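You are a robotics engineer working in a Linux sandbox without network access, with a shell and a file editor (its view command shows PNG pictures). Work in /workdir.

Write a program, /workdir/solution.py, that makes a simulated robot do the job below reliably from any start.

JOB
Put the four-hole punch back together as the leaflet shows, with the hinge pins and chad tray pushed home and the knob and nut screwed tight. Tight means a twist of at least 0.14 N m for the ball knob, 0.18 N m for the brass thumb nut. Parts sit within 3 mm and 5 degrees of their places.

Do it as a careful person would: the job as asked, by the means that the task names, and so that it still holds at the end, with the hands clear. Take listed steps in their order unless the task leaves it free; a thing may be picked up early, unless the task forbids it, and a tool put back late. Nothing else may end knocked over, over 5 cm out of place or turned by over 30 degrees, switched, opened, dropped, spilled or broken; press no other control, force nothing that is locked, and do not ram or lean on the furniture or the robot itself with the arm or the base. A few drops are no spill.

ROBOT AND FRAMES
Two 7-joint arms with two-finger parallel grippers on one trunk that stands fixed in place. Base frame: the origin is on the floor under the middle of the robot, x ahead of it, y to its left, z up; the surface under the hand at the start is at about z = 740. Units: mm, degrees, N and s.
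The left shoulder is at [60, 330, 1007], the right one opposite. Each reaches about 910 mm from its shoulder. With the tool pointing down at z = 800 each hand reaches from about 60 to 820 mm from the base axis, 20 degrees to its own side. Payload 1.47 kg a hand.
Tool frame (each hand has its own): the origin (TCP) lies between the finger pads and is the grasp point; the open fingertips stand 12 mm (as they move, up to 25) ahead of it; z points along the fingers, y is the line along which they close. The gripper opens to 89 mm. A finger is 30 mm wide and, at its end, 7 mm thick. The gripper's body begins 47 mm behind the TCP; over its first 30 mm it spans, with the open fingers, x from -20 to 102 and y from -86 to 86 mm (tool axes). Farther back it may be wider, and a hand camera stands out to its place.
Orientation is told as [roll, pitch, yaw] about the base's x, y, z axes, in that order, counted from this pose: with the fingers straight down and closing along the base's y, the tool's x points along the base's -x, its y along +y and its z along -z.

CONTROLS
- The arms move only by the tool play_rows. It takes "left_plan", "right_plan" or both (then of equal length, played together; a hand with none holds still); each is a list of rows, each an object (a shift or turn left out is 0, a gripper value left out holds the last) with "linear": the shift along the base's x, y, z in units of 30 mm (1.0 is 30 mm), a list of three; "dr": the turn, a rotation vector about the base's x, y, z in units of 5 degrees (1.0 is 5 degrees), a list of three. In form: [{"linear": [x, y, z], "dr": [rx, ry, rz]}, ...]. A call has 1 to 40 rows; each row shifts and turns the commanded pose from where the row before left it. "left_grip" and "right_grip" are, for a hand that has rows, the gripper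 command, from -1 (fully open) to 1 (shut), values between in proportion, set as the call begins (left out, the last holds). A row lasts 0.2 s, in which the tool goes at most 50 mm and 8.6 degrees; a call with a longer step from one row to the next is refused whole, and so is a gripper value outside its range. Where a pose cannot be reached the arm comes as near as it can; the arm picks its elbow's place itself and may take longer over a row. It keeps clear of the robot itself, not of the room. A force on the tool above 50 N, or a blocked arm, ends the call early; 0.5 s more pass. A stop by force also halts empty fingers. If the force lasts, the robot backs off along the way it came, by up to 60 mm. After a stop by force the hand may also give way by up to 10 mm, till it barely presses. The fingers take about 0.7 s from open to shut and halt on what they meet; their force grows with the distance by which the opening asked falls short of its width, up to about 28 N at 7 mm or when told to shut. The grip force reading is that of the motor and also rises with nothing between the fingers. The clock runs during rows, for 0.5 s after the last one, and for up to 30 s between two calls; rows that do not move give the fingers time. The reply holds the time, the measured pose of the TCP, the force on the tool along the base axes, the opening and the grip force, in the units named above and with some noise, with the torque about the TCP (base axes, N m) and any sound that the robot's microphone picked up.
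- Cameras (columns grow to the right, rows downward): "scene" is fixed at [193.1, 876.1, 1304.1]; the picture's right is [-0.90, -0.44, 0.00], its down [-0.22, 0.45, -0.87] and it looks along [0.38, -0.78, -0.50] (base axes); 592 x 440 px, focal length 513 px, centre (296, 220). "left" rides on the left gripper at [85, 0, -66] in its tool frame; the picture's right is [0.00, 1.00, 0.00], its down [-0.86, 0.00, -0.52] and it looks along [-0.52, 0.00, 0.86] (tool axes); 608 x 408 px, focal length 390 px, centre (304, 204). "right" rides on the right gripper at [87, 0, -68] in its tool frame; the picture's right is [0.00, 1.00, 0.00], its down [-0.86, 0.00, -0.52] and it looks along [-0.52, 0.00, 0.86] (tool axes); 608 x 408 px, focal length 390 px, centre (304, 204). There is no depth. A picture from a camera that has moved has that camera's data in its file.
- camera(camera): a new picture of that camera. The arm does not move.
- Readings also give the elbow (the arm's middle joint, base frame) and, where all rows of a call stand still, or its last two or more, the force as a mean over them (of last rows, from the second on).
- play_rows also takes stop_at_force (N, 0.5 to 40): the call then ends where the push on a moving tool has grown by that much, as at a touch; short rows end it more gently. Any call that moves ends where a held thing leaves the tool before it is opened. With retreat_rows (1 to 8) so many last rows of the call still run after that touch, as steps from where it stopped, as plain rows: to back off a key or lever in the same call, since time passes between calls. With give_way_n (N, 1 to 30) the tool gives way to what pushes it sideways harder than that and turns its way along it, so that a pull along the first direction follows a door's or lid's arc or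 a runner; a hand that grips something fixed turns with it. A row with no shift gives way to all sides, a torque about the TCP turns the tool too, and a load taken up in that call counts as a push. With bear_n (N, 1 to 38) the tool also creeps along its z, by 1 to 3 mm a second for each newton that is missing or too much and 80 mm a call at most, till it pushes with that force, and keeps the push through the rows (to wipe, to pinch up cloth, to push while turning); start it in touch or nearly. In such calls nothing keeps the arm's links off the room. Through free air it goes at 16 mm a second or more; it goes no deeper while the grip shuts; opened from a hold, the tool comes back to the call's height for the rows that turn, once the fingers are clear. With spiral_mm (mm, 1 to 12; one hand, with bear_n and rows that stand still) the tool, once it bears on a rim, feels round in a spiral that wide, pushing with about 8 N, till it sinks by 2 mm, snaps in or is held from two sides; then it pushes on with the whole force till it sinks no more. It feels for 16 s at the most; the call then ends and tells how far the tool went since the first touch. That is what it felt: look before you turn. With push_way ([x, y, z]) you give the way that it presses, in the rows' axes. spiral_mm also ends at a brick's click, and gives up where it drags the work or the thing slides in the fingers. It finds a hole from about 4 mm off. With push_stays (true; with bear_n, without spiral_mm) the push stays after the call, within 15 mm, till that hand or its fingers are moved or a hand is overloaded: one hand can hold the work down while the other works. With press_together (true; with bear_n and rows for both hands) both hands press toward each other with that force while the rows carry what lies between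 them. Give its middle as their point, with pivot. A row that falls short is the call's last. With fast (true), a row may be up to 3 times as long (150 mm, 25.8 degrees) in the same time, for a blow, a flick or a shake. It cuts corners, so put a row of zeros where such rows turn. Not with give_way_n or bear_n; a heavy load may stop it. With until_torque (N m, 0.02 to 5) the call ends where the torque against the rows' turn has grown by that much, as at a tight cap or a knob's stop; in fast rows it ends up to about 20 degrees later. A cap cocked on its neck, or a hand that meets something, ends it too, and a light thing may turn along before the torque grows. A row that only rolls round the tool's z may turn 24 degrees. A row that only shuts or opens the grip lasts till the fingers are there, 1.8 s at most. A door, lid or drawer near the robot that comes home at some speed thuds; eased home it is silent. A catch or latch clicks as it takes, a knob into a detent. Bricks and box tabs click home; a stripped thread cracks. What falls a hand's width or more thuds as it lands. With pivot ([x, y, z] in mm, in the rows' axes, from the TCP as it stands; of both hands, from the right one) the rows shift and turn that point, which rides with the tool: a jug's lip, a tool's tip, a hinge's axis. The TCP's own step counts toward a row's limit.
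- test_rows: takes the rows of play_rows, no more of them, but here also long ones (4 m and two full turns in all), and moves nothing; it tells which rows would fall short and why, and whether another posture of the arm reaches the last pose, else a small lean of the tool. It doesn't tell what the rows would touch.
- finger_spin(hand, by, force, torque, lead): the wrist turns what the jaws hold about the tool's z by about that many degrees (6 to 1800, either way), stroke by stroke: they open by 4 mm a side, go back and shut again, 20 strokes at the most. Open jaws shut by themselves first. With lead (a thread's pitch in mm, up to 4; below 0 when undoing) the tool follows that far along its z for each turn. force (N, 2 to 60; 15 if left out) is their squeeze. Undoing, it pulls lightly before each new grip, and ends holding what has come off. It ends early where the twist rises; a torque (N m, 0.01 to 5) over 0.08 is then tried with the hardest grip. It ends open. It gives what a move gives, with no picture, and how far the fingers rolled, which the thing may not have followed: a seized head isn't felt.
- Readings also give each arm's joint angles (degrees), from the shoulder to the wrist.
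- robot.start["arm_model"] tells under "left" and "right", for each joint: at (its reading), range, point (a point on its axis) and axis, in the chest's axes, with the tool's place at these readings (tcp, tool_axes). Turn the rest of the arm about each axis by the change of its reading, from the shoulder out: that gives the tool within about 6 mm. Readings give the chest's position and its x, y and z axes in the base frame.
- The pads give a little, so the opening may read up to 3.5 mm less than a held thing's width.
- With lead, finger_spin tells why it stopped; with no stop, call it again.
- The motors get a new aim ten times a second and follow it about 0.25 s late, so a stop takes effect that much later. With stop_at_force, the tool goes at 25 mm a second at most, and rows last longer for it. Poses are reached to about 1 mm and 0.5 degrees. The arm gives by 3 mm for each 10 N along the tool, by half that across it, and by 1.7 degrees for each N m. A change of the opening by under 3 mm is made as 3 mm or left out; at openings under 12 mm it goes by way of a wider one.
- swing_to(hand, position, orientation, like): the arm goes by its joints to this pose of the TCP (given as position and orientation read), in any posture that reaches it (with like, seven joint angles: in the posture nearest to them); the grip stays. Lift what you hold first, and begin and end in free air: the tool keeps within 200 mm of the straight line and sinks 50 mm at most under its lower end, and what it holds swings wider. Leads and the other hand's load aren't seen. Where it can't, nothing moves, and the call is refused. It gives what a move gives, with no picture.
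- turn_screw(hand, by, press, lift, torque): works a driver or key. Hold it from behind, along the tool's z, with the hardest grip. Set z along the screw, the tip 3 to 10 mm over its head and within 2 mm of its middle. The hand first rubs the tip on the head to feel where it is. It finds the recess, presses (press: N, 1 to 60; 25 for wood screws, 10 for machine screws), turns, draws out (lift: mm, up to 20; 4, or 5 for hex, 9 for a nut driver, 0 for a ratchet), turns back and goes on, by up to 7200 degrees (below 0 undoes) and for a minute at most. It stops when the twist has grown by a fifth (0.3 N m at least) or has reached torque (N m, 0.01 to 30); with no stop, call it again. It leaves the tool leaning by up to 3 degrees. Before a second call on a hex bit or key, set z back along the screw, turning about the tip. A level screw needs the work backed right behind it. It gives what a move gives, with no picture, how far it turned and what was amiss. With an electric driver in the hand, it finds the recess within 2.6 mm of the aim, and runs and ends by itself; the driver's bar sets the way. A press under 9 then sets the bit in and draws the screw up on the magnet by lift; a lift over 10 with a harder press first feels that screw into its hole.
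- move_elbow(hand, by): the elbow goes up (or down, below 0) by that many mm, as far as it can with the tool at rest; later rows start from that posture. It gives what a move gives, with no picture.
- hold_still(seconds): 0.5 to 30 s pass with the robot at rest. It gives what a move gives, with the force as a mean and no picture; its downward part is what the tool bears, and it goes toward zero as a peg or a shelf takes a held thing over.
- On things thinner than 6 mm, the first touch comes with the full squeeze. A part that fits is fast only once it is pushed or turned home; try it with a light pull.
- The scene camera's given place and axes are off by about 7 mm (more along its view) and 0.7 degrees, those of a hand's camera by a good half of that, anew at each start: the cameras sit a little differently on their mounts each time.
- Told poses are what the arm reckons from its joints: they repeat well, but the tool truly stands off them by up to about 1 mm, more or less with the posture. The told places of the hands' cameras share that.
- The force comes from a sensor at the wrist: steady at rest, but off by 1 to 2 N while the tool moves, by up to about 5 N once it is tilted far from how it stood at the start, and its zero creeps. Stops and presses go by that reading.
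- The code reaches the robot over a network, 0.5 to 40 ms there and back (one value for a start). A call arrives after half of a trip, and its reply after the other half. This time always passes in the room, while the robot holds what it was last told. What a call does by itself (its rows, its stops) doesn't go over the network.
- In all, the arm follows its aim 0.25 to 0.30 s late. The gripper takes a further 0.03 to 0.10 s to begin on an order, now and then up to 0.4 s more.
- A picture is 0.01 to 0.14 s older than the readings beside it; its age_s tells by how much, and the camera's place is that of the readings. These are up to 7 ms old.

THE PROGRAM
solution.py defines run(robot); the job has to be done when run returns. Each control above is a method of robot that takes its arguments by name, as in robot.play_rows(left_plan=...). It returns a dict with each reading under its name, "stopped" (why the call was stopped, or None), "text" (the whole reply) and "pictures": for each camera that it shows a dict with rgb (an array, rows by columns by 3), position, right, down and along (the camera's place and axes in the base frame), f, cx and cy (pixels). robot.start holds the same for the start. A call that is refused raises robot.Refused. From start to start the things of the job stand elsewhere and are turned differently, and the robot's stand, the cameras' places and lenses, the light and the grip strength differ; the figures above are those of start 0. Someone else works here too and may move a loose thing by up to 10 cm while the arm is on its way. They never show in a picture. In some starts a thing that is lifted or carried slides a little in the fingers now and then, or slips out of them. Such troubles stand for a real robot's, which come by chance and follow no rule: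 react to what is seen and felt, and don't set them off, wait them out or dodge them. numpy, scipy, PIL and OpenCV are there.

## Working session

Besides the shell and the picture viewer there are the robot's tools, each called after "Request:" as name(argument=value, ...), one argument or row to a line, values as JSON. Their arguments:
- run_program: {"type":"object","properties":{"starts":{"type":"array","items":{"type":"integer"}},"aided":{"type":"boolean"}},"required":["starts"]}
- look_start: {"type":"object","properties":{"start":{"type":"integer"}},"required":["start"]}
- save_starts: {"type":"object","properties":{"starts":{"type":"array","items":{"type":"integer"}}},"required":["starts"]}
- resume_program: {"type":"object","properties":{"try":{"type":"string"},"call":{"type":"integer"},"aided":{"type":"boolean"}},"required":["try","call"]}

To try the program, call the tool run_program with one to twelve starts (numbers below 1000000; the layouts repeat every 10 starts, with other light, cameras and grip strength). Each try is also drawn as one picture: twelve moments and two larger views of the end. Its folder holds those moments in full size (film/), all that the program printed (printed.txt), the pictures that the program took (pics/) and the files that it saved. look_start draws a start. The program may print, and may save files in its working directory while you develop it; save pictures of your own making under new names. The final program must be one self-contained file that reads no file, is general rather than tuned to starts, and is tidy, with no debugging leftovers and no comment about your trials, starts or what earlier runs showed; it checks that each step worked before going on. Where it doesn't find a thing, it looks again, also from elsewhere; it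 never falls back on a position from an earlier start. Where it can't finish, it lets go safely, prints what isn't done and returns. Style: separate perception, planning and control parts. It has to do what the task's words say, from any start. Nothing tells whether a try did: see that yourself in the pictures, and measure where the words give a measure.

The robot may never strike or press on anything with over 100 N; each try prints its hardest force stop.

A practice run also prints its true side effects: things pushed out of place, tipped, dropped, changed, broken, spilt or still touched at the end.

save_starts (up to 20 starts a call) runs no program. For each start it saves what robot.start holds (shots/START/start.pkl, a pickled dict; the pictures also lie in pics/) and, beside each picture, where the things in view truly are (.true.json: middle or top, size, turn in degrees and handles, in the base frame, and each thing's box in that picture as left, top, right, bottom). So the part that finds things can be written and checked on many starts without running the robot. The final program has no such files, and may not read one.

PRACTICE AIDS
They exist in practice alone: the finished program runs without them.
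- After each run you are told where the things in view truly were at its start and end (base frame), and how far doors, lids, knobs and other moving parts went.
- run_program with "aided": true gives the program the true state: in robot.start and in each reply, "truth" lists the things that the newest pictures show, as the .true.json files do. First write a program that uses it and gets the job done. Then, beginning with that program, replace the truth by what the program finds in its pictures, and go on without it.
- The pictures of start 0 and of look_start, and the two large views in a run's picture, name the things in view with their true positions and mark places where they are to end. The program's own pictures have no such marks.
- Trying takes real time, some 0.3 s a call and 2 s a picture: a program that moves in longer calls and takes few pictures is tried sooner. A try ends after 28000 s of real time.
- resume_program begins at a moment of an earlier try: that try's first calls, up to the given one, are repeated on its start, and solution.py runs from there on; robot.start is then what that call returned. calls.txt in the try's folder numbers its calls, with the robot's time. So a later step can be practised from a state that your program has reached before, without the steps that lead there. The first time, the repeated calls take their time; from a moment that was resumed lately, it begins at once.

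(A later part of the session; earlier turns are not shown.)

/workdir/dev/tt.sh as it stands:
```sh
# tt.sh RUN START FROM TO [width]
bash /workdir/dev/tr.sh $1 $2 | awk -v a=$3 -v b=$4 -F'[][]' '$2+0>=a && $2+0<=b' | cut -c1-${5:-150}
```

```bash
cd /workdir/dev; cat src/50_job* src/60_run.py
```

```text
# ======================================================================================
# Control: getting about and looking round
# ======================================================================================

# Where to look for a lost part, counted from the wall behind the leaflet's stand.
SWEEP = ((-410, 0), (-410, 240), (-110, 245), (-200, 460), (-410, 480), (-560, 240),
         (-560, 0), (-560, -240), (-410, -240), (-110, -245), (-200, -460), (-410, -480))


class Surveyor:
    """Moves the hands through free air, one at a time, and keeps the scene up to date."""

    def __init__(self, robot):
        self.link = Link(robot)
        self.arms = [Arm(self.link, name) for name in ("right", "left")]
        self.scene = self.planner = None
        self.focus = None  # where the hands last worked
        self.inspected = []  # the odd spots that were looked into in the present step

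    def go(self, arm, pose, rest=2):
        for other in self.arms:
            if other is not arm:
                self.park(other)
        self.travel(arm, pose, rest)

    def travel(self, arm, pose, rest):
        arm.raise_elbow()
        for last_try in (False, True):
            poses = self.planner.route(arm, pose) if self.planner else [pose]
            if poses and (last_try or arm.could_follow(poses)):
                arm.parked = False
                return arm.move(*poses, stride=25 if arm.load else 40, rest=rest)
            if not last_try and (poses or self.planner.clear_above(arm, arm.aim, 1)):
                arm.untangle()
        arm.give_up("has no clear way", pose)

    def park(self, arm):
        if not arm.parked:
            self.travel(arm, arm.berth, 0)
            arm.parked = True

    def look_at(self, arm, point, span, yaw, pitch, unlike=()):
        """A list with a view of the point, or an empty one if the camera cannot get there."""
        tool = self.planner.vantage(arm, point, span, yaw, pitch, unlike)
        if tool is None:
            return []
        self.go(arm, tool)
        if arm.opening < 80:
            arm.open_to(89)
        return [arm.look()]

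    def begin_scene(self, bed):
        self.scene = Scene(Thing(BED, bed, BED.rests[0]))
        self.planner = Planner(self.scene, self.arms)

    def explore(self):
        """Finds the bed, corrects the cameras by it, and finds all else on the table."""
        views = []
        for x, y in ((420, 110), (380, 260), (480, 40)):
            for arm in reversed(self.arms):
                self.go(arm, tool_pose((x, y * arm.reach.side, 1040), 0, 15))
                views.append(arm.look())
                views[-1].learn_table()
            bed = spot_bed(views, USUAL_TABLE)
            if bed is None:
                continue
            self.begin_scene(bed)
            self.scene.things.append(Thing(STAND, bed @ frame(60)))
            close = []
            for arm in self.arms:
                close += self.views_of_bed(arm)
                views += self.views_of_table(arm)
            bed = calibrate(close, BED.shape, bed)
            if edge_score(BED.shape, bed, close) > 0.42:
                self.begin_scene(bed)
                return self.scene.update(views + close[::3], bed[:3, 3], np.array([380, 660]))
        raise Lost("the bed is not to be seen")

    def views_of_bed(self, arm):
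        side, bed = arm.reach.side, self.scene.bed.pose
        for y, span, yaw, pitch in ((60, 330, 0, 5), (80, 260, 50, 10), (90, 240, 0, -15)):
            yield from self.look_at(arm, carry(bed, (0, side * y, 30)), span, side * yaw, pitch)

    def views_of_table(self, arm):
        side, bed = arm.reach.side, self.scene.bed.pose
        for x, y in ((-170, 110), (0, 200), (100, 290), (90, 450), (-170, 400)):
            point = carry(bed, (x, side * y, 0))
            yield from self.look_at(arm, point, 400, bearing(point - arm.reach.shoulder), 15)

    def nearer_arm(self, point):
        return min(self.arms, key=lambda arm: np.linalg.norm(point - arm.reach.shoulder))

    def views_of(self, point, span):
        """Views of a point from three sides."""
        arm = self.nearer_arm(point)
        ahead, views = bearing(point - arm.reach.shoulder), []
        for turn, pitch in ((10, 20), (40, 0), (110, 5)):
            views += self.look_at(arm, point, span, ahead + arm.reach.side * turn, pitch, views)
        return views

    def survey(self, point):
        """Looks at the table round a point, and there for the parts that are missing."""
        point = np.array([point[0], point[1], self.scene.table])
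        views = self.views_of(point, 340)
        if not views:
            return
        self.scene.follow_bed(views)
        self.scene.update(views, point, 220)
        for kind in self.scene.missing():
            chart = self.scene.odd_chart(kind, views, point, 220)
            if not self.scene.look_for_lying(kind, chart):
                self.inspect(kind, self.scene.leads(chart.odd_spots(range(10, 65, 6)), 0.07)[:2])

    def inspect(self, kind, leads):
        """Takes a closer look at the leads, till a part of that kind is found."""
        for point in leads:
            if all(np.linalg.norm((point - other)[:2]) > 15 for other in self.inspected):
                chart = self.scene.odd_chart(kind, self.views_of(point, 250), point, 60)
                for nearby in self.scene.leads(chart.odd_spots(range(6, 80, 4)), 0.05)[:1]:
                    if self.scene.look_for_leaning(kind, chart, nearby):
                        return
                self.inspected.append(point)

    def find(self, kind):
        """The loose parts of that kind; searches the whole table if none is known."""
        for x, y in SWEEP:
            if self.scene.loose(kind):
                break
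            self.survey(carry(self.scene.wall, (x, y, 0)))
        if not self.scene.loose(kind):
            raise Lost(f"no loose {kind.name} is to be seen")
        # Seats are filled from the right, so parts far from the left arm are used up first.
        return sorted(self.scene.loose(kind), key=lambda thing: (
            thing.spot[2, 3] < self.scene.table + 1,
            -np.linalg.norm(thing.centre - self.arms[1].reach.shoulder)))


# ======================================================================================
# Control: taking and setting down parts
# ======================================================================================

class Handler(Surveyor):
    """Picks parts up, sets them down, and gets out of trouble."""

    def line_up(self, kind, goal):
        """A part and its transfer to the goal. If need be, it is first laid down anew."""
        for _ in range(6):
            thing, plan = self.choose(self.find(kind), goal)
            if plan is None:
                self.drag(thing)
            elif plan.rest:
                self.set_down(self.pick(thing, plan), plan.put @ plan.grasp.held, plan.rest)
            else:
                return thing, plan
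        raise Trouble(f"the {kind.name} does not come to lie well")

    def choose(self, things, goal):
        """The first of the things that is easy to bring to the goal, or else the easiest."""
        options = []
        for thing in things:
            plan = self.planner.transfer(thing, goal)
            if plan and plan.cost < EASY:
                return thing, plan
            options.append((plan.cost if plan else np.inf, thing))
        for slide, (_, thing) in itertools.product((0, SLIDE), sorted(options, key=first)):
            plan = self.planner.transfer(thing, goal, self.planner.halts(thing), slide)
            if plan:
                return thing, plan
        return things[0], None

    def drag(self, thing):
        """Slides a part out of a tight place, under the tips of shut fingers."""
        self.focus, plan = thing.centre, self.planner.drag(thing)
        if plan is None:
            self.scene.dismiss(thing)
            raise Trouble(f"no hand can bring the {thing.kind.name} there")
        arm, tool, shift = plan
        arm.open_to(0)
        self.approach(arm, shifted(tool, 30 * UP))
        arm.feel(shifted(tool, -8 * UP), 3, 1.4)
        arm.setbacks.append(tool)
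        goal = shifted(arm.aim, shift - 2.5 * UP)
        arm.play(arm.rows([shifted(arm.aim, -2.5 * UP), goal], 3), stop_at_force=FIRM)
        arm.aim, arm.way_out = arm.pose, shifted(arm.pose, 30 * UP)
        self.withdraw(arm)
        self.survey(thing.centre)

    def pick(self, thing, plan):
        """Looks at the part from close by, and grips it; gives the arm."""
        arm, offset = plan.arm, inverse(thing.pose) @ plan.pick
        self.focus = thing.centre
        arm.open_to(plan.opening)
        above = shifted(plan.pick, plan.slide + (120 if thing.kind.large else LIFT) * UP)
        self.go(arm, self.planner.overlook(arm, above, thing.centre))
        if not self.scene.confirms(thing, arm.look()):
            if thing in self.scene.things:
                arm.setbacks.append(plan.pick)
            raise Trouble(f"the {thing.kind.name} does not lie as it did")
        tool = thing.pose @ offset
        self.approach(arm, shifted(tool, plan.slide if plan.slide.any() else 30 * UP), rest=0)
        arm.reach_for(tool)
        error = inverse(arm.pose) @ tool
        arm.open_to(0)
        if not -4 < arm.opening - plan.grasp.width < 2:
            arm.open_to(plan.opening)
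            self.scene.dismiss(thing)
            raise Trouble(f"the fingers missed the {thing.kind.name}")
        self.scene.things.remove(thing)
        arm.load, arm.way_out = thing, None
        arm.resting = inverse(thing.spot) @ tool @ plan.grasp.held
        error = frame(error[0, 3], 0, error[2, 3], pitch=np.degrees(error[0, 2]))
        arm.grasp, arm.held = plan.grasp, error @ plan.grasp.held
        if plan.slide.any():
            arm.move(shifted(arm.aim, plan.slide), stride=6)
        return arm

    def approach(self, arm, pose, rest=2):
        """Goes to where close work begins, and notes that as the way out of it."""
        self.go(arm, pose, rest)
        arm.way_out = pose

    def withdraw(self, arm):
        pose, arm.way_out = arm.way_out, None
        if pose is not None:
            arm.move(pose, stride=15, rest=2)

    def study_load(self, arm):
        """Finds how the load sits in the fingers; gives the view."""
        view = arm.look()
        arm.held = self.scene.fit_load(arm.load, arm.held, arm.grasp.pinch, view)
        return view

    def set_down(self, arm, pose, rest):
        """Carries the load to that pose on the table, and leaves it there."""
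        arm.lift()
        tool = pose @ inverse(arm.grasp.held)
        self.approach(arm, shifted(tool, LIFT * UP))
        self.focus = pose[:3, 3]
        self.study_load(arm)
        if self.planner.admits(arm, pose @ inverse(arm.held)):
            tool = pose @ inverse(arm.held)
            arm.move(shifted(tool, LIFT * UP), shifted(tool, 20 * UP))
        depth = min(12, self.planner.headroom(tool, arm.opening) + 6)
        arm.feel(shifted(tool, -depth * UP), 4, 2.5)
        thing = self.let_go(arm)
        thing.pose, thing.rest = pose, rest
        self.scene.things.append(thing)
        self.withdraw(arm)

    def let_go(self, arm):
        arm.open_to(arm.opening + RELEASE_PLAY + 1)
        thing, arm.load = arm.load, None
        return thing

    def empty_hands(self):
        """Backs out of close work, and sets down whatever is still held."""
        for arm in self.arms:
            if arm.load and not arm.holds():
                arm.load, self.focus = None, arm.pose[:3, 3]
            self.withdraw(arm)
            if arm.load:
                self.set_down(arm, self.planner.put_aside(arm), arm.load.rest)

    def take_stock(self):
        """Looks at the place where things went wrong, and on the bed for what is missing."""
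        self.survey(self.focus)
        for y in (-80, 80):
            if self.scene.missing():
                self.survey(carry(self.scene.bed.pose, (-20, y, 0)))

    def stand_down(self):
        """Ends with both hands empty and away from the work."""
        for _ in range(3):
            with contextlib.suppress(Trouble):
                self.empty_hands()
                for arm in self.arms:
                    self.park(arm)
                return


# ======================================================================================
# Control: the steps of the leaflet
# ======================================================================================

FIRM = 14.0  # N, to push a part home without pushing the bed away

# Where to try when a part is blocked: across and along the line on which the fingers close.
ROUND_ABOUT = ([(0, 0), (1.2, 0), (-1.2, 0)], [(0, 0), (0, 1.2), (0, -1.2)], [(2.4, 0), (-2.4, 0)])
UP_AND_DOWN = [(z, 0) for z in (0, 0.5, -0.5, 1, -1, 0.25, -0.25, 1.5, -1.5, 2, -2)]
SIDE_TO_SIDE = [(0, y) for y in (0, 1.2, -1.2, 2.4, -2.4)]


class Job(Handler):
    """Fills the seats in the order of the leaflet."""

    def __init__(self, robot):
        super().__init__(robot)
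        self.done = []

    def persist(self, step):
        """Does a step, and does it over after trouble."""
        self.inspected.clear()
        if self.scene:
            self.scene.mirages.clear()
        for arm in self.arms:
            arm.setbacks.clear()
        for attempt in range(8):
            try:
                if attempt:
                    self.recover()
                return step()
            except (Trouble, ValueError, cv2.error) as trouble:  # also a fit with nothing to go by
                print(f"Trouble: {trouble}.")
        raise Lost("the same step failed again and again")

    def recover(self):
        """Gets ready to go on after trouble."""
        self.empty_hands()
        if self.focus is not None:
            self.check_next_seat()
            self.check_springs()
            self.take_stock()

    def near_focus(self, seat):
        return np.linalg.norm(self.scene.pose_of(seat)[:2, 3] - self.focus[:2]) < 70

    def check_springs(self):
        """A spring that has been knocked off is to be fitted again."""
        for seat in leaflet():
            if (seat.kind is SPRING and seat.name in self.done and self.near_focus(seat)
                    and not self.scene.fitted(seat.name.replace(SPRING.name, PIN.name))
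                    and not self.looks_fitted(self.nearer_arm(self.focus), seat)):
                self.scene.things.remove(self.scene.fitted(seat.name))
                self.done.remove(seat.name)

    def check_next_seat(self):
        """A part that was lost right over its seat may have fallen into it."""
        seat = self.left_to_do()[0]
        if (seat.kind in self.scene.missing() and self.near_focus(seat)
                and not self.scene.fitted(seat.name)):
            self.scene.put_in(Thing(seat.kind, None), seat)
            if not self.looks_fitted(self.nearer_arm(self.focus), seat, seat.thread, 0.42):
                self.scene.things.remove(self.scene.fitted(seat.name))

    def left_to_do(self):
        return [seat for seat in leaflet() if seat.name not in self.done]

    def assemble(self):
        for _ in range(2 * len(leaflet())):
            if self.left_to_do():
                self.persist(self.fill_next)
        for seat in leaflet():
            if seat.kind is HINGE_PIN and KNOB.name in self.done:
                self.done.remove(seat.name)  # turning the knob works these pins out a little
                self.persist(partial(self.push_home, seat))
                self.done.append(seat.name)

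    def fill_next(self):
        seat = self.left_to_do()[0]
        if not self.scene.fitted(seat.name):
            (self.start_tray if seat.kind is TRAY else self.install)(seat)
        if seat.thread:
            self.tighten(seat)
        if seat.kind is TRAY:
            self.push_home(seat)
        self.done.append(seat.name)

    def install(self, seat):
        """Brings a part to its seat and puts it in; a knob or nut, as far as its thread."""
        goal = self.planner.goal_of(seat)
        thing, plan = self.line_up(seat.kind, goal)
        arm, way, hover = plan.arm, -unit(goal.back), shifted(plan.put, goal.back)
        twin = inverse(goal.pose) @ plan.put @ plan.grasp.held
        proud = seat.thread
        ahead = 2 * self.scene.bed.pose[:3, 0] * (seat.kind is LEVER)
        arm.open_to(plan.opening)
        self.go(arm, self.planner.overlook(arm, hover, goal.pose[:3, 3] + goal.back / 2))
        overview = arm.look()
        self.pick(thing, plan).lift()
        self.go(arm, shifted(hover, -12 * way))
        self.study_load(arm)
        for offsets in ROUND_ABOUT:
            tool = goal.pose @ twin @ inverse(arm.held)
            if arm.load.score < 0.15 or not self.planner.admits(arm, tool):
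                raise Trouble(f"the {seat.name} has slid too far in the fingers")
            self.approach(arm, shifted(tool, goal.back))
            self.scene.refit(seat, [overview, self.study_load(arm)])
            self.focus = goal.pose[:3, 3]
            if self.scene.bed.evidence < -0.05:
                raise Trouble("the bed is not where it was")
            pose = shifted(self.scene.pose_of(seat) @ twin, -proud * way - ahead)
            if self.insert(arm, pose @ inverse(arm.held), way, seat.depth - proud, offsets,
                           3.5 if proud else 6):
                break
            self.withdraw(arm)
        else:
            arm.setbacks.append(plan.put)
            raise Trouble(f"the {seat.name} does not go in")
        if seat.kind is HINGE_PIN:
            arm.feel(shifted(arm.aim, 25 * way), FIRM, 1.4)
        self.scene.put_in(self.let_go(arm), seat)
        if seat.kind is LEVER:
            middle = shifted(arm.aim, ahead)
            arm.feel(shifted(middle, 10 * ahead), 8, 1.5)
            arm.move(middle)
        arm.way_out = shifted(arm.aim, 40 * UP)
        self.withdraw(arm)
        if not self.looks_fitted(arm, seat, proud):
            self.scene.things.remove(thing)
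            raise Trouble(f"the {seat.name} is not in its seat")

    def insert(self, arm, tool, way, depth, offsets, force, overshoot=12.0):
        """Leads the load along the way till the tool is at that pose; tells if it got there.

        Where it is blocked, it backs off and tries again, to the side to which it was
        pushed or else at the next offset.
        """
        sides = np.array([np.cross(way, tool[:3, 1]), tool[:3, 1]])
        offsets = list(np.array(offsets) @ sides)
        offset, short, free = offsets.pop(0), depth, None
        for _ in range(len(offsets) + 4):
            arm.move(shifted(tool, offset - (short + 3) * way))
            free = arm.force if free is None else free
            arm.feel(shifted(tool, offset + overshoot * way), force, 1.4)
            short = (tool[:3, 3] - arm.pose[:3, 3]) @ way
            push = sides @ (arm.force - free) @ sides
            if short < (2.5 if arm.load.kind in (SPRING, LEVER, STOP, TRAY) else 3.5):
                return True
            if np.linalg.norm(push) > 1 and overshoot:
                offset = offset + 0.8 * unit(push)
            elif offsets:
                offset = offsets.pop(0)
            else:
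                break
        return False

    def looks_fitted(self, arm, seat, proud=0.0, least=0.3):
        """Whether the part is seen in its seat, from where the hand is or from elsewhere."""
        def views():
            yield arm.look()
            for yaw in (10, 60):
                yield from self.look_at(arm, middle, 220, arm.reach.side * yaw, 0)

        middle = self.scene.fitted(seat.name).centre
        return any(self.scene.shows_fitted(seat, view, proud, least) for view in views())

    def tighten(self, seat):
        """Turns the knob or nut, stroke by stroke, till it stands the full torque twice."""
        thing = self.scene.fitted(seat.name)
        grasp = grasps(seat.kind)[0]
        wide = grasp.width + RELEASE_PLAY
        plan = self.planner.wrench((thing.pose @ inverse(grasp.held))[:3, 3] + UP, wide, thing)
        if plan is None:
            raise Trouble(f"no hand can turn the {seat.name}")
        arm, tool, stroke = plan
        arm.open_to(wide)
        self.approach(arm, shifted(tool @ frame(yaw=stroke / 2), 30 * UP), rest=0)
        arm.reach_for(tool @ frame(yaw=stroke / 2))
        arm.open_to(0)
        if abs(arm.opening - grasp.width) > 3:
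            arm.open_to(wide)
            self.scene.things.remove(thing)
            raise Trouble(f"the fingers missed the {seat.name}")
        centred = shifted(arm.aim, (arm.pose[:3, 3] - arm.aim[:3, 3]) * [1, 1, 0])
        arm.open_to(wide)
        arm.move(centred)
        angle, turned = stroke / 2, 0
        stages = [(0.12, 22), (0.28, 2), (0.28, 2)]
        while stages and turned < 12 * 360:
            arm.roll(-angle, wide)
            torque, step = stages[0]
            angle, stopped = arm.roll(stroke, 0, step, until_torque=torque)
            turned += angle
            if stopped:
                stages.pop(0)
        arm.roll(stroke / 2 - angle, wide)
        self.withdraw(arm)
        if stages or not self.looks_fitted(arm, seat, seat.thread / 4):
            raise Trouble(f"the {seat.name} does not screw home")

    def start_tray(self, seat):
        """Lays the tray before the bed, takes it anew, and leads it in corner first."""
        doorstep = self.planner.doorstep(seat)
        self.set_down(self.pick(*self.line_up(TRAY, doorstep)), doorstep.pose, TRAY.rests[0])
        goal = self.planner.goal_of(seat)
        arm, way = self.pick(*self.line_up(TRAY, goal)), -unit(goal.back)
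        level = arm.load.pose[2, 3] + SLOT_FLOOR + 0.4
        self.scene.refit(seat, [arm.last_view])
        mouth = self.scene.pose_of(seat) @ frame(-seat.depth)
        mouth[2, 3] = level

        def tool(depth, skew):
            return (mouth @ frame(seat.depth + depth, yaw=skew) @ frame(-seat.depth)
                    @ inverse(arm.held))

        arm.move(tool(-DOORSTEP, 0))
        arm.way_out = arm.aim
        for depth, skew, reach, offsets in ((3, 3, 10, UP_AND_DOWN), (16, 3, 9, SIDE_TO_SIDE),
                                            (seat.depth - TRAY_LEFT_OUT, 0, 8, SIDE_TO_SIDE)):
            if not self.insert(arm, tool(depth, skew), way, reach, offsets, 3, overshoot=0):
                raise Trouble(f"the {seat.name} does not go in")
            mouth = shifted(mouth, np.cross(way, np.cross(
                arm.aim[:3, 3] - tool(depth, skew)[:3, 3], way)))
        self.scene.put_in(self.let_go(arm), seat, TRAY_LEFT_OUT)
        arm.way_out = shifted(arm.aim, -30 * way)
        self.withdraw(arm)

    def push_home(self, seat):
        """Pushes the tray or a hinge pin home by its end, with shut fingers."""
        part, way = self.scene.fitted(seat.name), self.scene.bed.pose[:3, :3] @ seat.way
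        butt, tilts = BUTTS[seat.kind]
        arm, tool = self.planner.prod(carry(self.scene.pose_of(seat), butt), way, tilts, part)
        if arm is None:
            raise Trouble(f"no hand can push the {seat.name}")
        arm.open_to(20)
        self.approach(arm, shifted(tool, -RUN_UP * way))
        arm.open_to(0)
        arm.feel(shifted(tool, 25 * way), FIRM, 2)
        short = (tool[:3, 3] - arm.pose[:3, 3]) @ way
        self.withdraw(arm)
        part.pose = shifted(self.scene.pose_of(seat), -max(short, 0) * way)
        if short < -6 or (short > 2.5 and not self.looks_fitted(arm, seat)):
            arm.setbacks.append(tool)
            raise Trouble(f"the {seat.name} does not go home")




def run(robot):
    job = Job(robot)
    try:
        job.persist(job.explore)
        job.assemble()
    except Lost as reason:
        print(f"Giving up: {reason}.")
    finally:
        job.stand_down()
        left = ", ".join(seat.name for seat in job.left_to_do())
        print(f"Not done: {left}." if left else "The punch is assembled.")
```

```bash
cd /workdir/dev; cat lab.py; cat ts.sh; sh ts.sh 035 120 95 200 130
```

```text
import sys,pickle,glob,time,os
for f in sorted(glob.glob('/workdir/dev/src/*.py')): exec(compile(open(f).read(),f,'exec'))
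from PIL import Image
np.set_printoptions(precision=2,suppress=True,linewidth=170)
def rundir(s): return sorted(glob.glob(f'/workdir/runs/*_start{s}'))[0] if isinstance(s,int) else '/workdir/runs/'+s
def load(s):
    d=rundir(s); L=pickle.load(open(d+'/log.pkl','rb')); C={}; V=[]
    for l in L:
        h=l['cam']; st=l['state']
        if h not in C: C[h]=Camera(l['pic'],frame(*st[h+'_position'],*st[h+'_orientation'])@TOOL_DOWN)
        v=View(l['pic'],C[h],st[h+'_width']); v.tag=l.get('tag'); v.hand=h; V.append(v)
    for i in ((5,15) if len(V)==20 else (28,36)): V[i].learn_table()
    S=pickle.load(open(d+'/start.pkl','rb')) if os.path.exists(d+'/start.pkl') else None
    return C,V,S
def true_bed(S):
    t=[t for t in S['truth'] if t['name']=='punch bed'][0]
    return frame(*t['centre'][:2],t['foot_top_z'][0],yaw=t['yaw']+90)@frame(-5.5)
def tile(ims,cols,out='/workdir/pics/m.png'):
    cols=min(cols,len(ims))
    while len(ims)%cols: ims.append(ims[0]*0)
    Image.fromarray(np.vstack([np.hstack(ims[i:i+cols]) for i in range(0,len(ims),cols)])).save(out)
def overlay(items,size=300,cols=6,out='/workdir/pics/m.png',masked=True,gam=.7,pad=20):
    ims=[]
    for shape,pose,v in items:
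        p,px,n=visible_edges(shape,pose,v,masked=masked)
        if not len(px): continue
        c=(px.min(0)+px.max(0))/2; s=size/(np.ptp(px,axis=0).max()+pad)
        M=np.array([[-s,0,size/2+s*c[0]],[0,-s,size/2+s*c[1]]])
        im=cv2.warpAffine((255*(v.rgb/255.)**gam).astype(np.uint8),M,(size,size),flags=cv2.INTER_CUBIC)
        for q in px@M[:,:2].T+M[:,2]: cv2.circle(im,(int(q[0]*8),int(q[1]*8)),5,(0,255,0),-1,cv2.LINE_AA,3)
        ims.append(im)
    tile(ims,cols,out)
def fitdims(name,make,dims,pose,views,spread=(9,9,0.01,0,0,9),ds=3,reaches=(6,5,4,3,2,2,1.5,1.5),per=0.15):
    keys=list(dims); d0=np.array([dims[k] for k in keys],float); n=len(keys); val=np.zeros(6+n+3*len(views))
    mk=lambda v:make(**dict(zip(keys,d0+v[6:6+n])))
    P=lambda v,i:shifted(frame(*pose[:3,3])@frame(*v[:6])@frame(*-pose[:3,3])@pose,v[6+n+3*i:9+n+3*i] if i is not None else 0)
    from scipy.spatial import cKDTree
    for r in reaches:
        sh=mk(val); ms=[Matches(sh,P(val,i),v,r) for i,v in enumerate(views)]
        D=[]
        for k in range(n):
            v2=val.copy(); v2[6+k]+=1e-3; s2=mk(v2); t=cKDTree(s2.points)
            D.append([np.clip((s2.points[t.query(m.points)[1]]-m.points)/1e-3,-3,3) for m in ms])
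        base=[m.points.copy() for m in ms]; v0=val.copy()
        def err(v):
            o=[]
            for i,m in enumerate(ms):
                m.points=base[i]+sum(D[k][i]*(v[6+k]-v0[6+k]) for k in range(n)); o.append(m.errors(P(v,i)))
            return np.concatenate(o)
        val=solve(err,np.concatenate([m.weights for m in ms]),val,np.r_[spread,[ds]*n,[per]*3*len(views)],.7*r)
    T=P(val,None); print(name,T[:3,3],round(bearing(T[:,0]),2),{k:round(float(x),2) for k,x in zip(keys,d0+val[6:6+n])},'res',np.median(abs(err(val))).round(2))
    fitdims.per=val[6+n:].reshape(-1,3); fitdims.dims=d0+val[6:6+n]
    return [(mk(val),P(val,i),v) for i,v in enumerate(views)]
def loadcal(s,f='cal1.pkl'):
    C,V,S=load(s); val=pickle.load(open('/workdir/dev/'+f,'rb'))[s]
    for k,c in enumerate(C.values()): c.correction=frame(*val[6+6*k:12+6*k])
    return C,V,S,(true_bed(S) if S else np.eye(4))@frame(*val[:6])
class FakeArm:
    def __init__(s,n,cam):
        k=1 if n=='left' else -1; s.name=n; s.reach=Reach(np.array([60,330*k,1007.])); s.load=None; s.parked=True; s.aim=s.pose=tool_pose([330,k*480,1050],k*60); s.berth=s.aim; s.camera=cam; s.opening=89; s.last_joint=-140; s.reluctance=lambda t:0
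def loadscene(s):
    C,V,S,bed=loadcal(s); T,o=pickle.load(open(f'/workdir/dev/scene{s}.pkl','rb')); K={k.name:k for k in LARGE_KINDS+SMALL_KINDS}
    th=[Thing(K[n],p,K[n].rests[r]) if n in K else Thing(Kind(n,Shape([Solid(r)],step=8),[]),p) for n,p,r in T]
    sc=Scene(th[0]); sc.things=th; sc.table_outline=o; sc.wall=sc.loose(STAND)[0].pose@frame(207); sc.fences=[t for t in th if not t.rest]
    return sc,Planner(sc,[FakeArm(n,C[n]) for n in('left','right')])
_src=open('/workdir/dev/debug.py').read(); N=[0]; KINDS={k.name:k for k in LARGE_KINDS+SMALL_KINDS}
exec(_src[_src.index('def restore'):_src.index('def wrap_method')]); exec(_src[_src.index('def six'):_src.index('KINDS =')])
class Run:
    """Run('009').at(n) -> (view, job before the picture); after(n) -> job at the next picture"""
    def __init__(s,name): s.dir=glob.glob(f'/workdir/runs/{name}*')[0]; s.L={l['n']:l for l in pickle.load(open(s.dir+'/views.pkl','rb'))}; s.ns=sorted(s.L)
    def job(s,n): return restore(None,s.L[n]['state'])
    def after(s,n): return s.job(s.ns[min(s.ns.index(n)+1,len(s.ns)-1)])
    def view(s,n,job=None):
        l=s.L[n]; job=job or s.job(s.ns[-1]); a=[a for a in job.arms if a.name==l['cam']][0]
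        if not hasattr(s,'files'): s.files=sorted([f for f in glob.glob(s.dir+'/pics/*.png') if not os.path.basename(f).startswith('000')],key=lambda f:int(os.path.basename(f).split('_')[0]))
        v=View(dict(l['pic'],rgb=np.array(Image.open(s.files[s.ns.index(n)]).convert('RGB'))),a.camera,l['opening']); v.arm=a; v.truth=l['truth']; v.n=n; return v
    def at(s,n): j=s.job(n); return s.view(n,j),j
def crop(v,point,half,size=300,items=(),gam=.75):
    c=v.project(point); s=size/(2*half*v.scale(point)); M=np.array([[-s,0,size/2+s*c[0]],[0,-s,size/2+s*c[1]]])
    im=cv2.warpAffine((255*(v.rgb/255.)**gam).astype(np.uint8),M,(size,size),flags=cv2.INTER_CUBIC)
    for k,(sh,p,*o) in enumerate(items):
        for q in visible_edges(sh,p,v,*o)[1]@M[:,:2].T+M[:,2]: cv2.circle(im,(int(q[0]*8),int(q[1]*8)),4,[(0,255,0),(255,0,0),(0,255,255)][k%3],-1,cv2.LINE_AA,3)
    cv2.putText(im,str(getattr(v,'n','')),(2,12),0,.4,(255,255,0)); return im
sh /workdir/dev/tt.sh $1 $2 $3 $4 400 | sed 's/ j \[.*el [0-9.]*//; s/{row \([0-9]*\) ([a-z]* hand): touch.}/T\1/' | cut -c1-${5:-130}
[95] 149.2 r 29 [528.4,-393.6,895.0] [6.9,-9.9,-175.0] F [0.0,0.0,-0.1] w 31.5 0.0 
[96] confirms punch head [-0.16 -0.62 0. 0. 0. 0.37] 0.57 True
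[98] 152.2 r 10 [553.7,-404.6,804.5] [6.8,-10.0,-174.4] F [-0.2,0.3,0.6] w 31.5 0.0 
[99] 154.1 r 7 {5} [553.4,-404.6,774.4] [6.8,-10.0,-174.4] F [-0.3,0.2,0.4] w 31.5 0.3 
[100] 155.3 r 1 {g: 1.0} [553.5,-404.3,774.6] [6.7,-10.0,-174.4] F [0.3,0.4,0.5] w 23.9 28.0 
[101] 156.4 r 3 [553.3,-403.8,799.0] [6.8,-10.0,-174.4] F [-0.4,0.3,-1.4] w 23.9 27.9 
[103] 161.7 r 40 [499.5,-218.5,913.2] [3.6,-10.2,-89.5] F [-0.1,0.2,0.0] w 0.0 22.6 {row 23 (right hand): the held thing left the 
[103] TROUBLE
[103] ===== recover 103
[105] 165.2 r 14 [490.9,-218.7,980.8] [0.0,20.1,-0.2] F [-0.2,0.1,0.1] w 0.0 23.1 
[106] 166.6 r 1 {g: -1.0} [490.9,-218.6,980.8] [0.0,20.1,-0.2] F [-0.2,-0.1,0.1] w 88.8 0.0 
[109] 168.9 r 8 [421.8,-173.4,962.0] [0.0,0.0,-29.9] F [-0.3,0.3,0.1] w 88.8 0.0 
[112] 171.7 r 10 [499.5,-148.2,969.5] [-0.2,4.8,-90.0] F [-0.2,0.3,0.0] w 88.8 0.0 
[113] update 3s bed(619,12)0/0.67 stan(798,12)0/0.69 plat(455,291)0/0.71 rack(667,338)0/0.79 nut(312,-258)0/0.78 pin(419,50)0/0.46
[113] ===== punch head 2
[114] 176.6 r 1 {g: 0.11} [499.4,-148.3,969.5] [-0.2,4.8,-90.0] F [0.0,0.2,0.0] w 39.6 0.0 
[116] 180.6 r 16 [665.8,-27.9,842.2] [0.2,0.0,-0.9] F [-0.4,0.3,0.2] w 39.6 0.1 
[117] pick punch head [ 573. -241.5 752.97] right 1.5 [ 0. 0. -5.99] [ 0. 0. -1.05] [10. 0. 31.88]
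[118] 181.4 r 1 {g: 0.11} [665.7,-27.9,842.5] [0.2,0.0,-0.9] F [-0.5,0.4,0.3] w 39.6 0.1 
[120] 188.2 r 30 [621.7,-246.8,825.9] [-0.2,0.2,-5.9] F [-0.1,0.2,0.3] w 39.6 0.1 
[121] confirms punch head [0.44 0.11 0. 0. 0. 0.08] 0.66 True
[123] 190.1 r 5 [566.5,-240.3,801.5] [-0.2,0.0,-5.9] F [-0.3,0.0,0.3] w 39.6 0.0 
[124] 191.8 r 6 {5} [566.7,-240.7,771.2] [-0.2,0.1,-5.9] F [0.0,0.4,0.3] w 39.6 0.1 
[125] 193.0 r 1 {g: 1.0} [566.7,-240.8,771.2] [-0.2,0.1,-5.9] F [-0.3,0.2,0.6] w 23.9 28.3 
[126] 194.2 r 3 [567.1,-240.5,796.6] [-0.2,0.1,-5.9] F [-0.2,-0.1,-1.6] w 23.9 27.8 
[128] 200.1 r 26 [622.0,-29.4,834.6] [0.1,0.0,-0.9] F [-0.3,-0.1,-1.2] w 23.9 28.1 
[129] held [-0. -0.07 -0.31] [-0. -0.14 -0. ] 0.68
[131] 201.7 r 4 [622.1,-29.2,821.5] [0.1,0.0,-0.9] F [-0.3,0.2,-1.6] w 23.9 28.0 
[132] held [ 0.01 0. -0. ] [-0.01 -0.11 -0. ] 0.7
[132] refit [-0.15 -0.05 0.02 0. 0. 0.02] 0.68
[132] insert [622.7 -27.97 796.95] [-0.02 0.35 -1.04]
[133] 202.8 r 2 [622.0,-28.2,816.7] [0.0,0.0,-0.9] F [0.2,0.0,-1.2] w 23.9 27.6 
[134] 207.0 r 23 {6} [622.9,-28.0,797.2] [0.0,0.0,-0.9] F [0.1,0.4,0.2] w 23.9 27.9 T18
[135] 208.0 r 1 {g: 0.28} [623.1,-27.9,797.2] [-0.3,0.3,-0.9] F [-0.4,0.1,0.5] w 31.5 0.0 
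[136] 209.5 r 5 [622.3,-28.1,837.0] [-0.3,0.3,-0.9] F [-0.1,0.3,0.3] w 31.5 0.0 
[137] shortfall punch head 2 [0. 0.71]
[137] ===== punch head 3
[138] 211.0 r 1 {g: 0.29} [622.3,-28.2,836.8] [-0.3,0.4,-0.9] F [0.0,0.1,0.1] w 31.5 0.1 
[140] 213.4 r 9 [652.6,51.6,822.5] [0.1,0.1,-1.3] F [0.0,0.2,0.1] w 31.5 0.1 
[141] pick punch head [ 495.07 -112.11 752.97] right 2.3 [ 0. 0. -45.57] [ 0. 0. -1.03] [10. 0. 31.88]
[142] 214.2 r 1 {g: 0.29} [652.5,51.6,822.6] [0.1,0.1,-1.3] F [0.2,0.3,-0.1] w 31.5 0.1 
[144] 217.3 r 12 [530.0,-147.8,827.1] [-0.1,0.0,-45.6] F [0.2,0.1,0.2] w 31.5 0.1 
[145] confirms punch head [0.04 0.14 0. 0. 0. 0.29] 0.61 True
[147] 219.2 r 5 [490.6,-107.0,801.5] [-0.1,0.0,-45.5] F [-0.2,0.4,0.5] w 31.5 0.0 
[148] 220.9 r 6 {5} [490.3,-107.7,771.6] [-0.1,0.0,-45.6] F [-0.1,0.0,0.2] w 31.5 0.0 
[149] 221.9 r 1 {g: 1.0} [490.3,-107.6,771.6] [0.0,0.0,-45.0] F [0.2,0.1,0.2] w 23.9 27.8 
[150] 223.0 r 3 [490.3,-107.7,797.0] [-0.1,0.0,-45.1] F [0.3,-0.2,-1.5] w 23.9 28.5 
[152] 227.7 r 20 [624.8,51.2,834.5] [0.1,0.1,-1.1] F [0.1,-0.2,-1.4] w 23.9 27.5 
[153] held [-0.01 -0.05 -0.57] [ 0.01 -0.05 -0.04] 0.68
[155] 229.5 r 5 [624.1,51.2,821.8] [0.1,0.2,-1.2] F [0.0,0.2,-1.8] w 23.9 27.7 
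[156] held [ 0.01 -0.01 -0.02] [ 0.01 -0.03 -0.03] 0.69
[156] refit [0.04 0.01 0.29 0. 0. 0.01] 0.67
[156] insert [624.34 52. 797.4 ] [ 0.01 0.08 -1.09]
[157] 230.6 r 2 [623.5,52.1,817.4] [0.1,0.1,-1.1] F [-0.4,0.0,-1.8] w 23.9 28.6 
[158] 234.8 r 23 {6} [624.4,52.2,797.4] [0.1,0.1,-1.1] F [-0.6,-0.1,0.4] w 23.9 27.6 T18
[159] 235.7 r 1 {g: 0.28} [624.4,52.2,797.4] [0.1,0.1,-1.2] F [-0.4,-0.1,0.7] w 31.5 0.0 
[160] 237.2 r 5 [623.9,52.0,837.6] [0.1,0.1,-1.2] F [-0.2,0.4,0.0] w 31.5 0.1 
[161] shortfall punch head 3 [0. 0.63]
[161] ===== punch head 4
[161] stopover 20s 0
[161] pick punch head [ 536.49 -297.61 751.77] right 21.3 [ 0. -40. -140.4] [ 0. 50. -45.] [ -3.96 -16.4 26.43]
[162] 258.5 r 1 {g: -0.49} [623.9,51.9,837.5] [0.1,0.1,-1.2] F [-0.4,0.1,0.0] w 66.7 0.0 
[164] 266.5 r 35 [526.9,-305.3,823.7] [0.1,-40.1,-140.4] F [-0.5,0.2,0.3] w 66.7 0.0 
[165] confirms punch head [-0.46 0. -0.66 -0. 0.79 -0. ] 0.47 False
[165] TROUBLE
[165] ===== recover 165
[167] 271.4 r 20 [529.0,-294.1,980.6] [-0.1,19.9,-15.2] F [-0.2,0.0,0.5] w 66.7 0.0 
[168] 272.3 r 1 {g: -1.0} [529.0,-294.2,980.6] [-0.1,19.9,-15.2] F [0.0,0.3,0.3] w 88.3 0.1 
[171] 274.7 r 8 [459.1,-252.1,963.8] [0.0,0.0,-29.9] F [0.2,-0.1,0.3] w 88.8 0.0 
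[174] 277.9 r 12 [555.5,-229.8,970.5] [0.1,5.0,-105.0] F [-0.2,0.0,0.1] w 88.8 0.1 
[175] update 2s bed(619,12)0/0.59 stan(798,12)0/0.69 plat(455,291)0/0.71 rack(667,338)0/0.79 nut(312,-258)0/0.78 pin(419,50)0/0.46
[175] ===== punch head 4
[175] stopover 20s 0
[175] pick punch head [ 536.34 -297.48 751.77] right 21.3 [ 0. -40. -140.34] [ 0. 50. -45.] [ -3.96 -16.4 26.43]
[176] 301.3 r 1 {g: -0.49} [555.3,-229.8,970.3] [0.1,5.0,-104.9] F [-0.1,0.0,0.1] w 66.7 0.0 
[178] 303.9 r 10 [526.9,-305.8,824.4] [0.3,-39.7,-140.3] F [-0.5,0.0,0.3] w 66.7 0.2 
[179] confirms punch head [ 0.14 0. -0.77 -0. 0.39 -0. ] 0.5 False
[179] TROUBLE
[179] ===== recover 179
[181] 308.8 r 20 [529.1,-295.1,979.6] [-0.2,20.0,-15.1] F [0.2,0.0,0.5] w 66.5 0.2 
[182] 309.9 r 1 {g: -1.0} [529.1,-295.1,979.5] [-0.2,20.0,-15.1] F [0.0,0.3,0.7] w 88.3 0.1 
[185] 312.3 r 8 [459.0,-253.0,962.2] [-0.2,0.1,-30.1] F [0.0,0.1,0.4] w 88.3 0.0 
[188] 315.5 r 12 [555.0,-231.0,968.7] [0.0,4.8,-105.0] F [-0.1,0.0,0.2] w 88.3 0.1 
[189] update 5s bed(619,12)0/0.61 stan(798,12)0/0.69 plat(455,291)0/0.71 rack(667,338)0/0.79 nut(312,-258)0/0.78 pin(419,50)0/0.46
[189] look_for punch head False [(0.08,[536.0,-297.0,752.0],3,0),(0.01,[536.0,-298.0,752.0],2,0)]
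[191] 345.3 r 14 [538.2,-283.3,913.7] [0.3,20.0,-15.0] F [-0.5,-0.1,0.5] w 88.3 0.0 
[194] 347.3 r 6 [491.2,-259.4,907.6] [0.1,0.0,-29.8] F [-0.4,0.3,0.4] w 88.3 0.0 
[197] 350.5 r 12 [536.9,-251.9,910.9] [-0.1,4.8,-105.0] F [-0.2,0.2,0.5] w 88.3 0.0 
[198] look_for punch head False [(-0.02,[538.0,-296.0,752.0],3,9),(-0.03,[536.0,-295.0,756.0],4,42)]
[200] 371.9 r 14 [553.8,-316.0,913.7] [0.1,20.1,-15.0] F [0.0,0.2,0.3] w 88.3 0.1 
```

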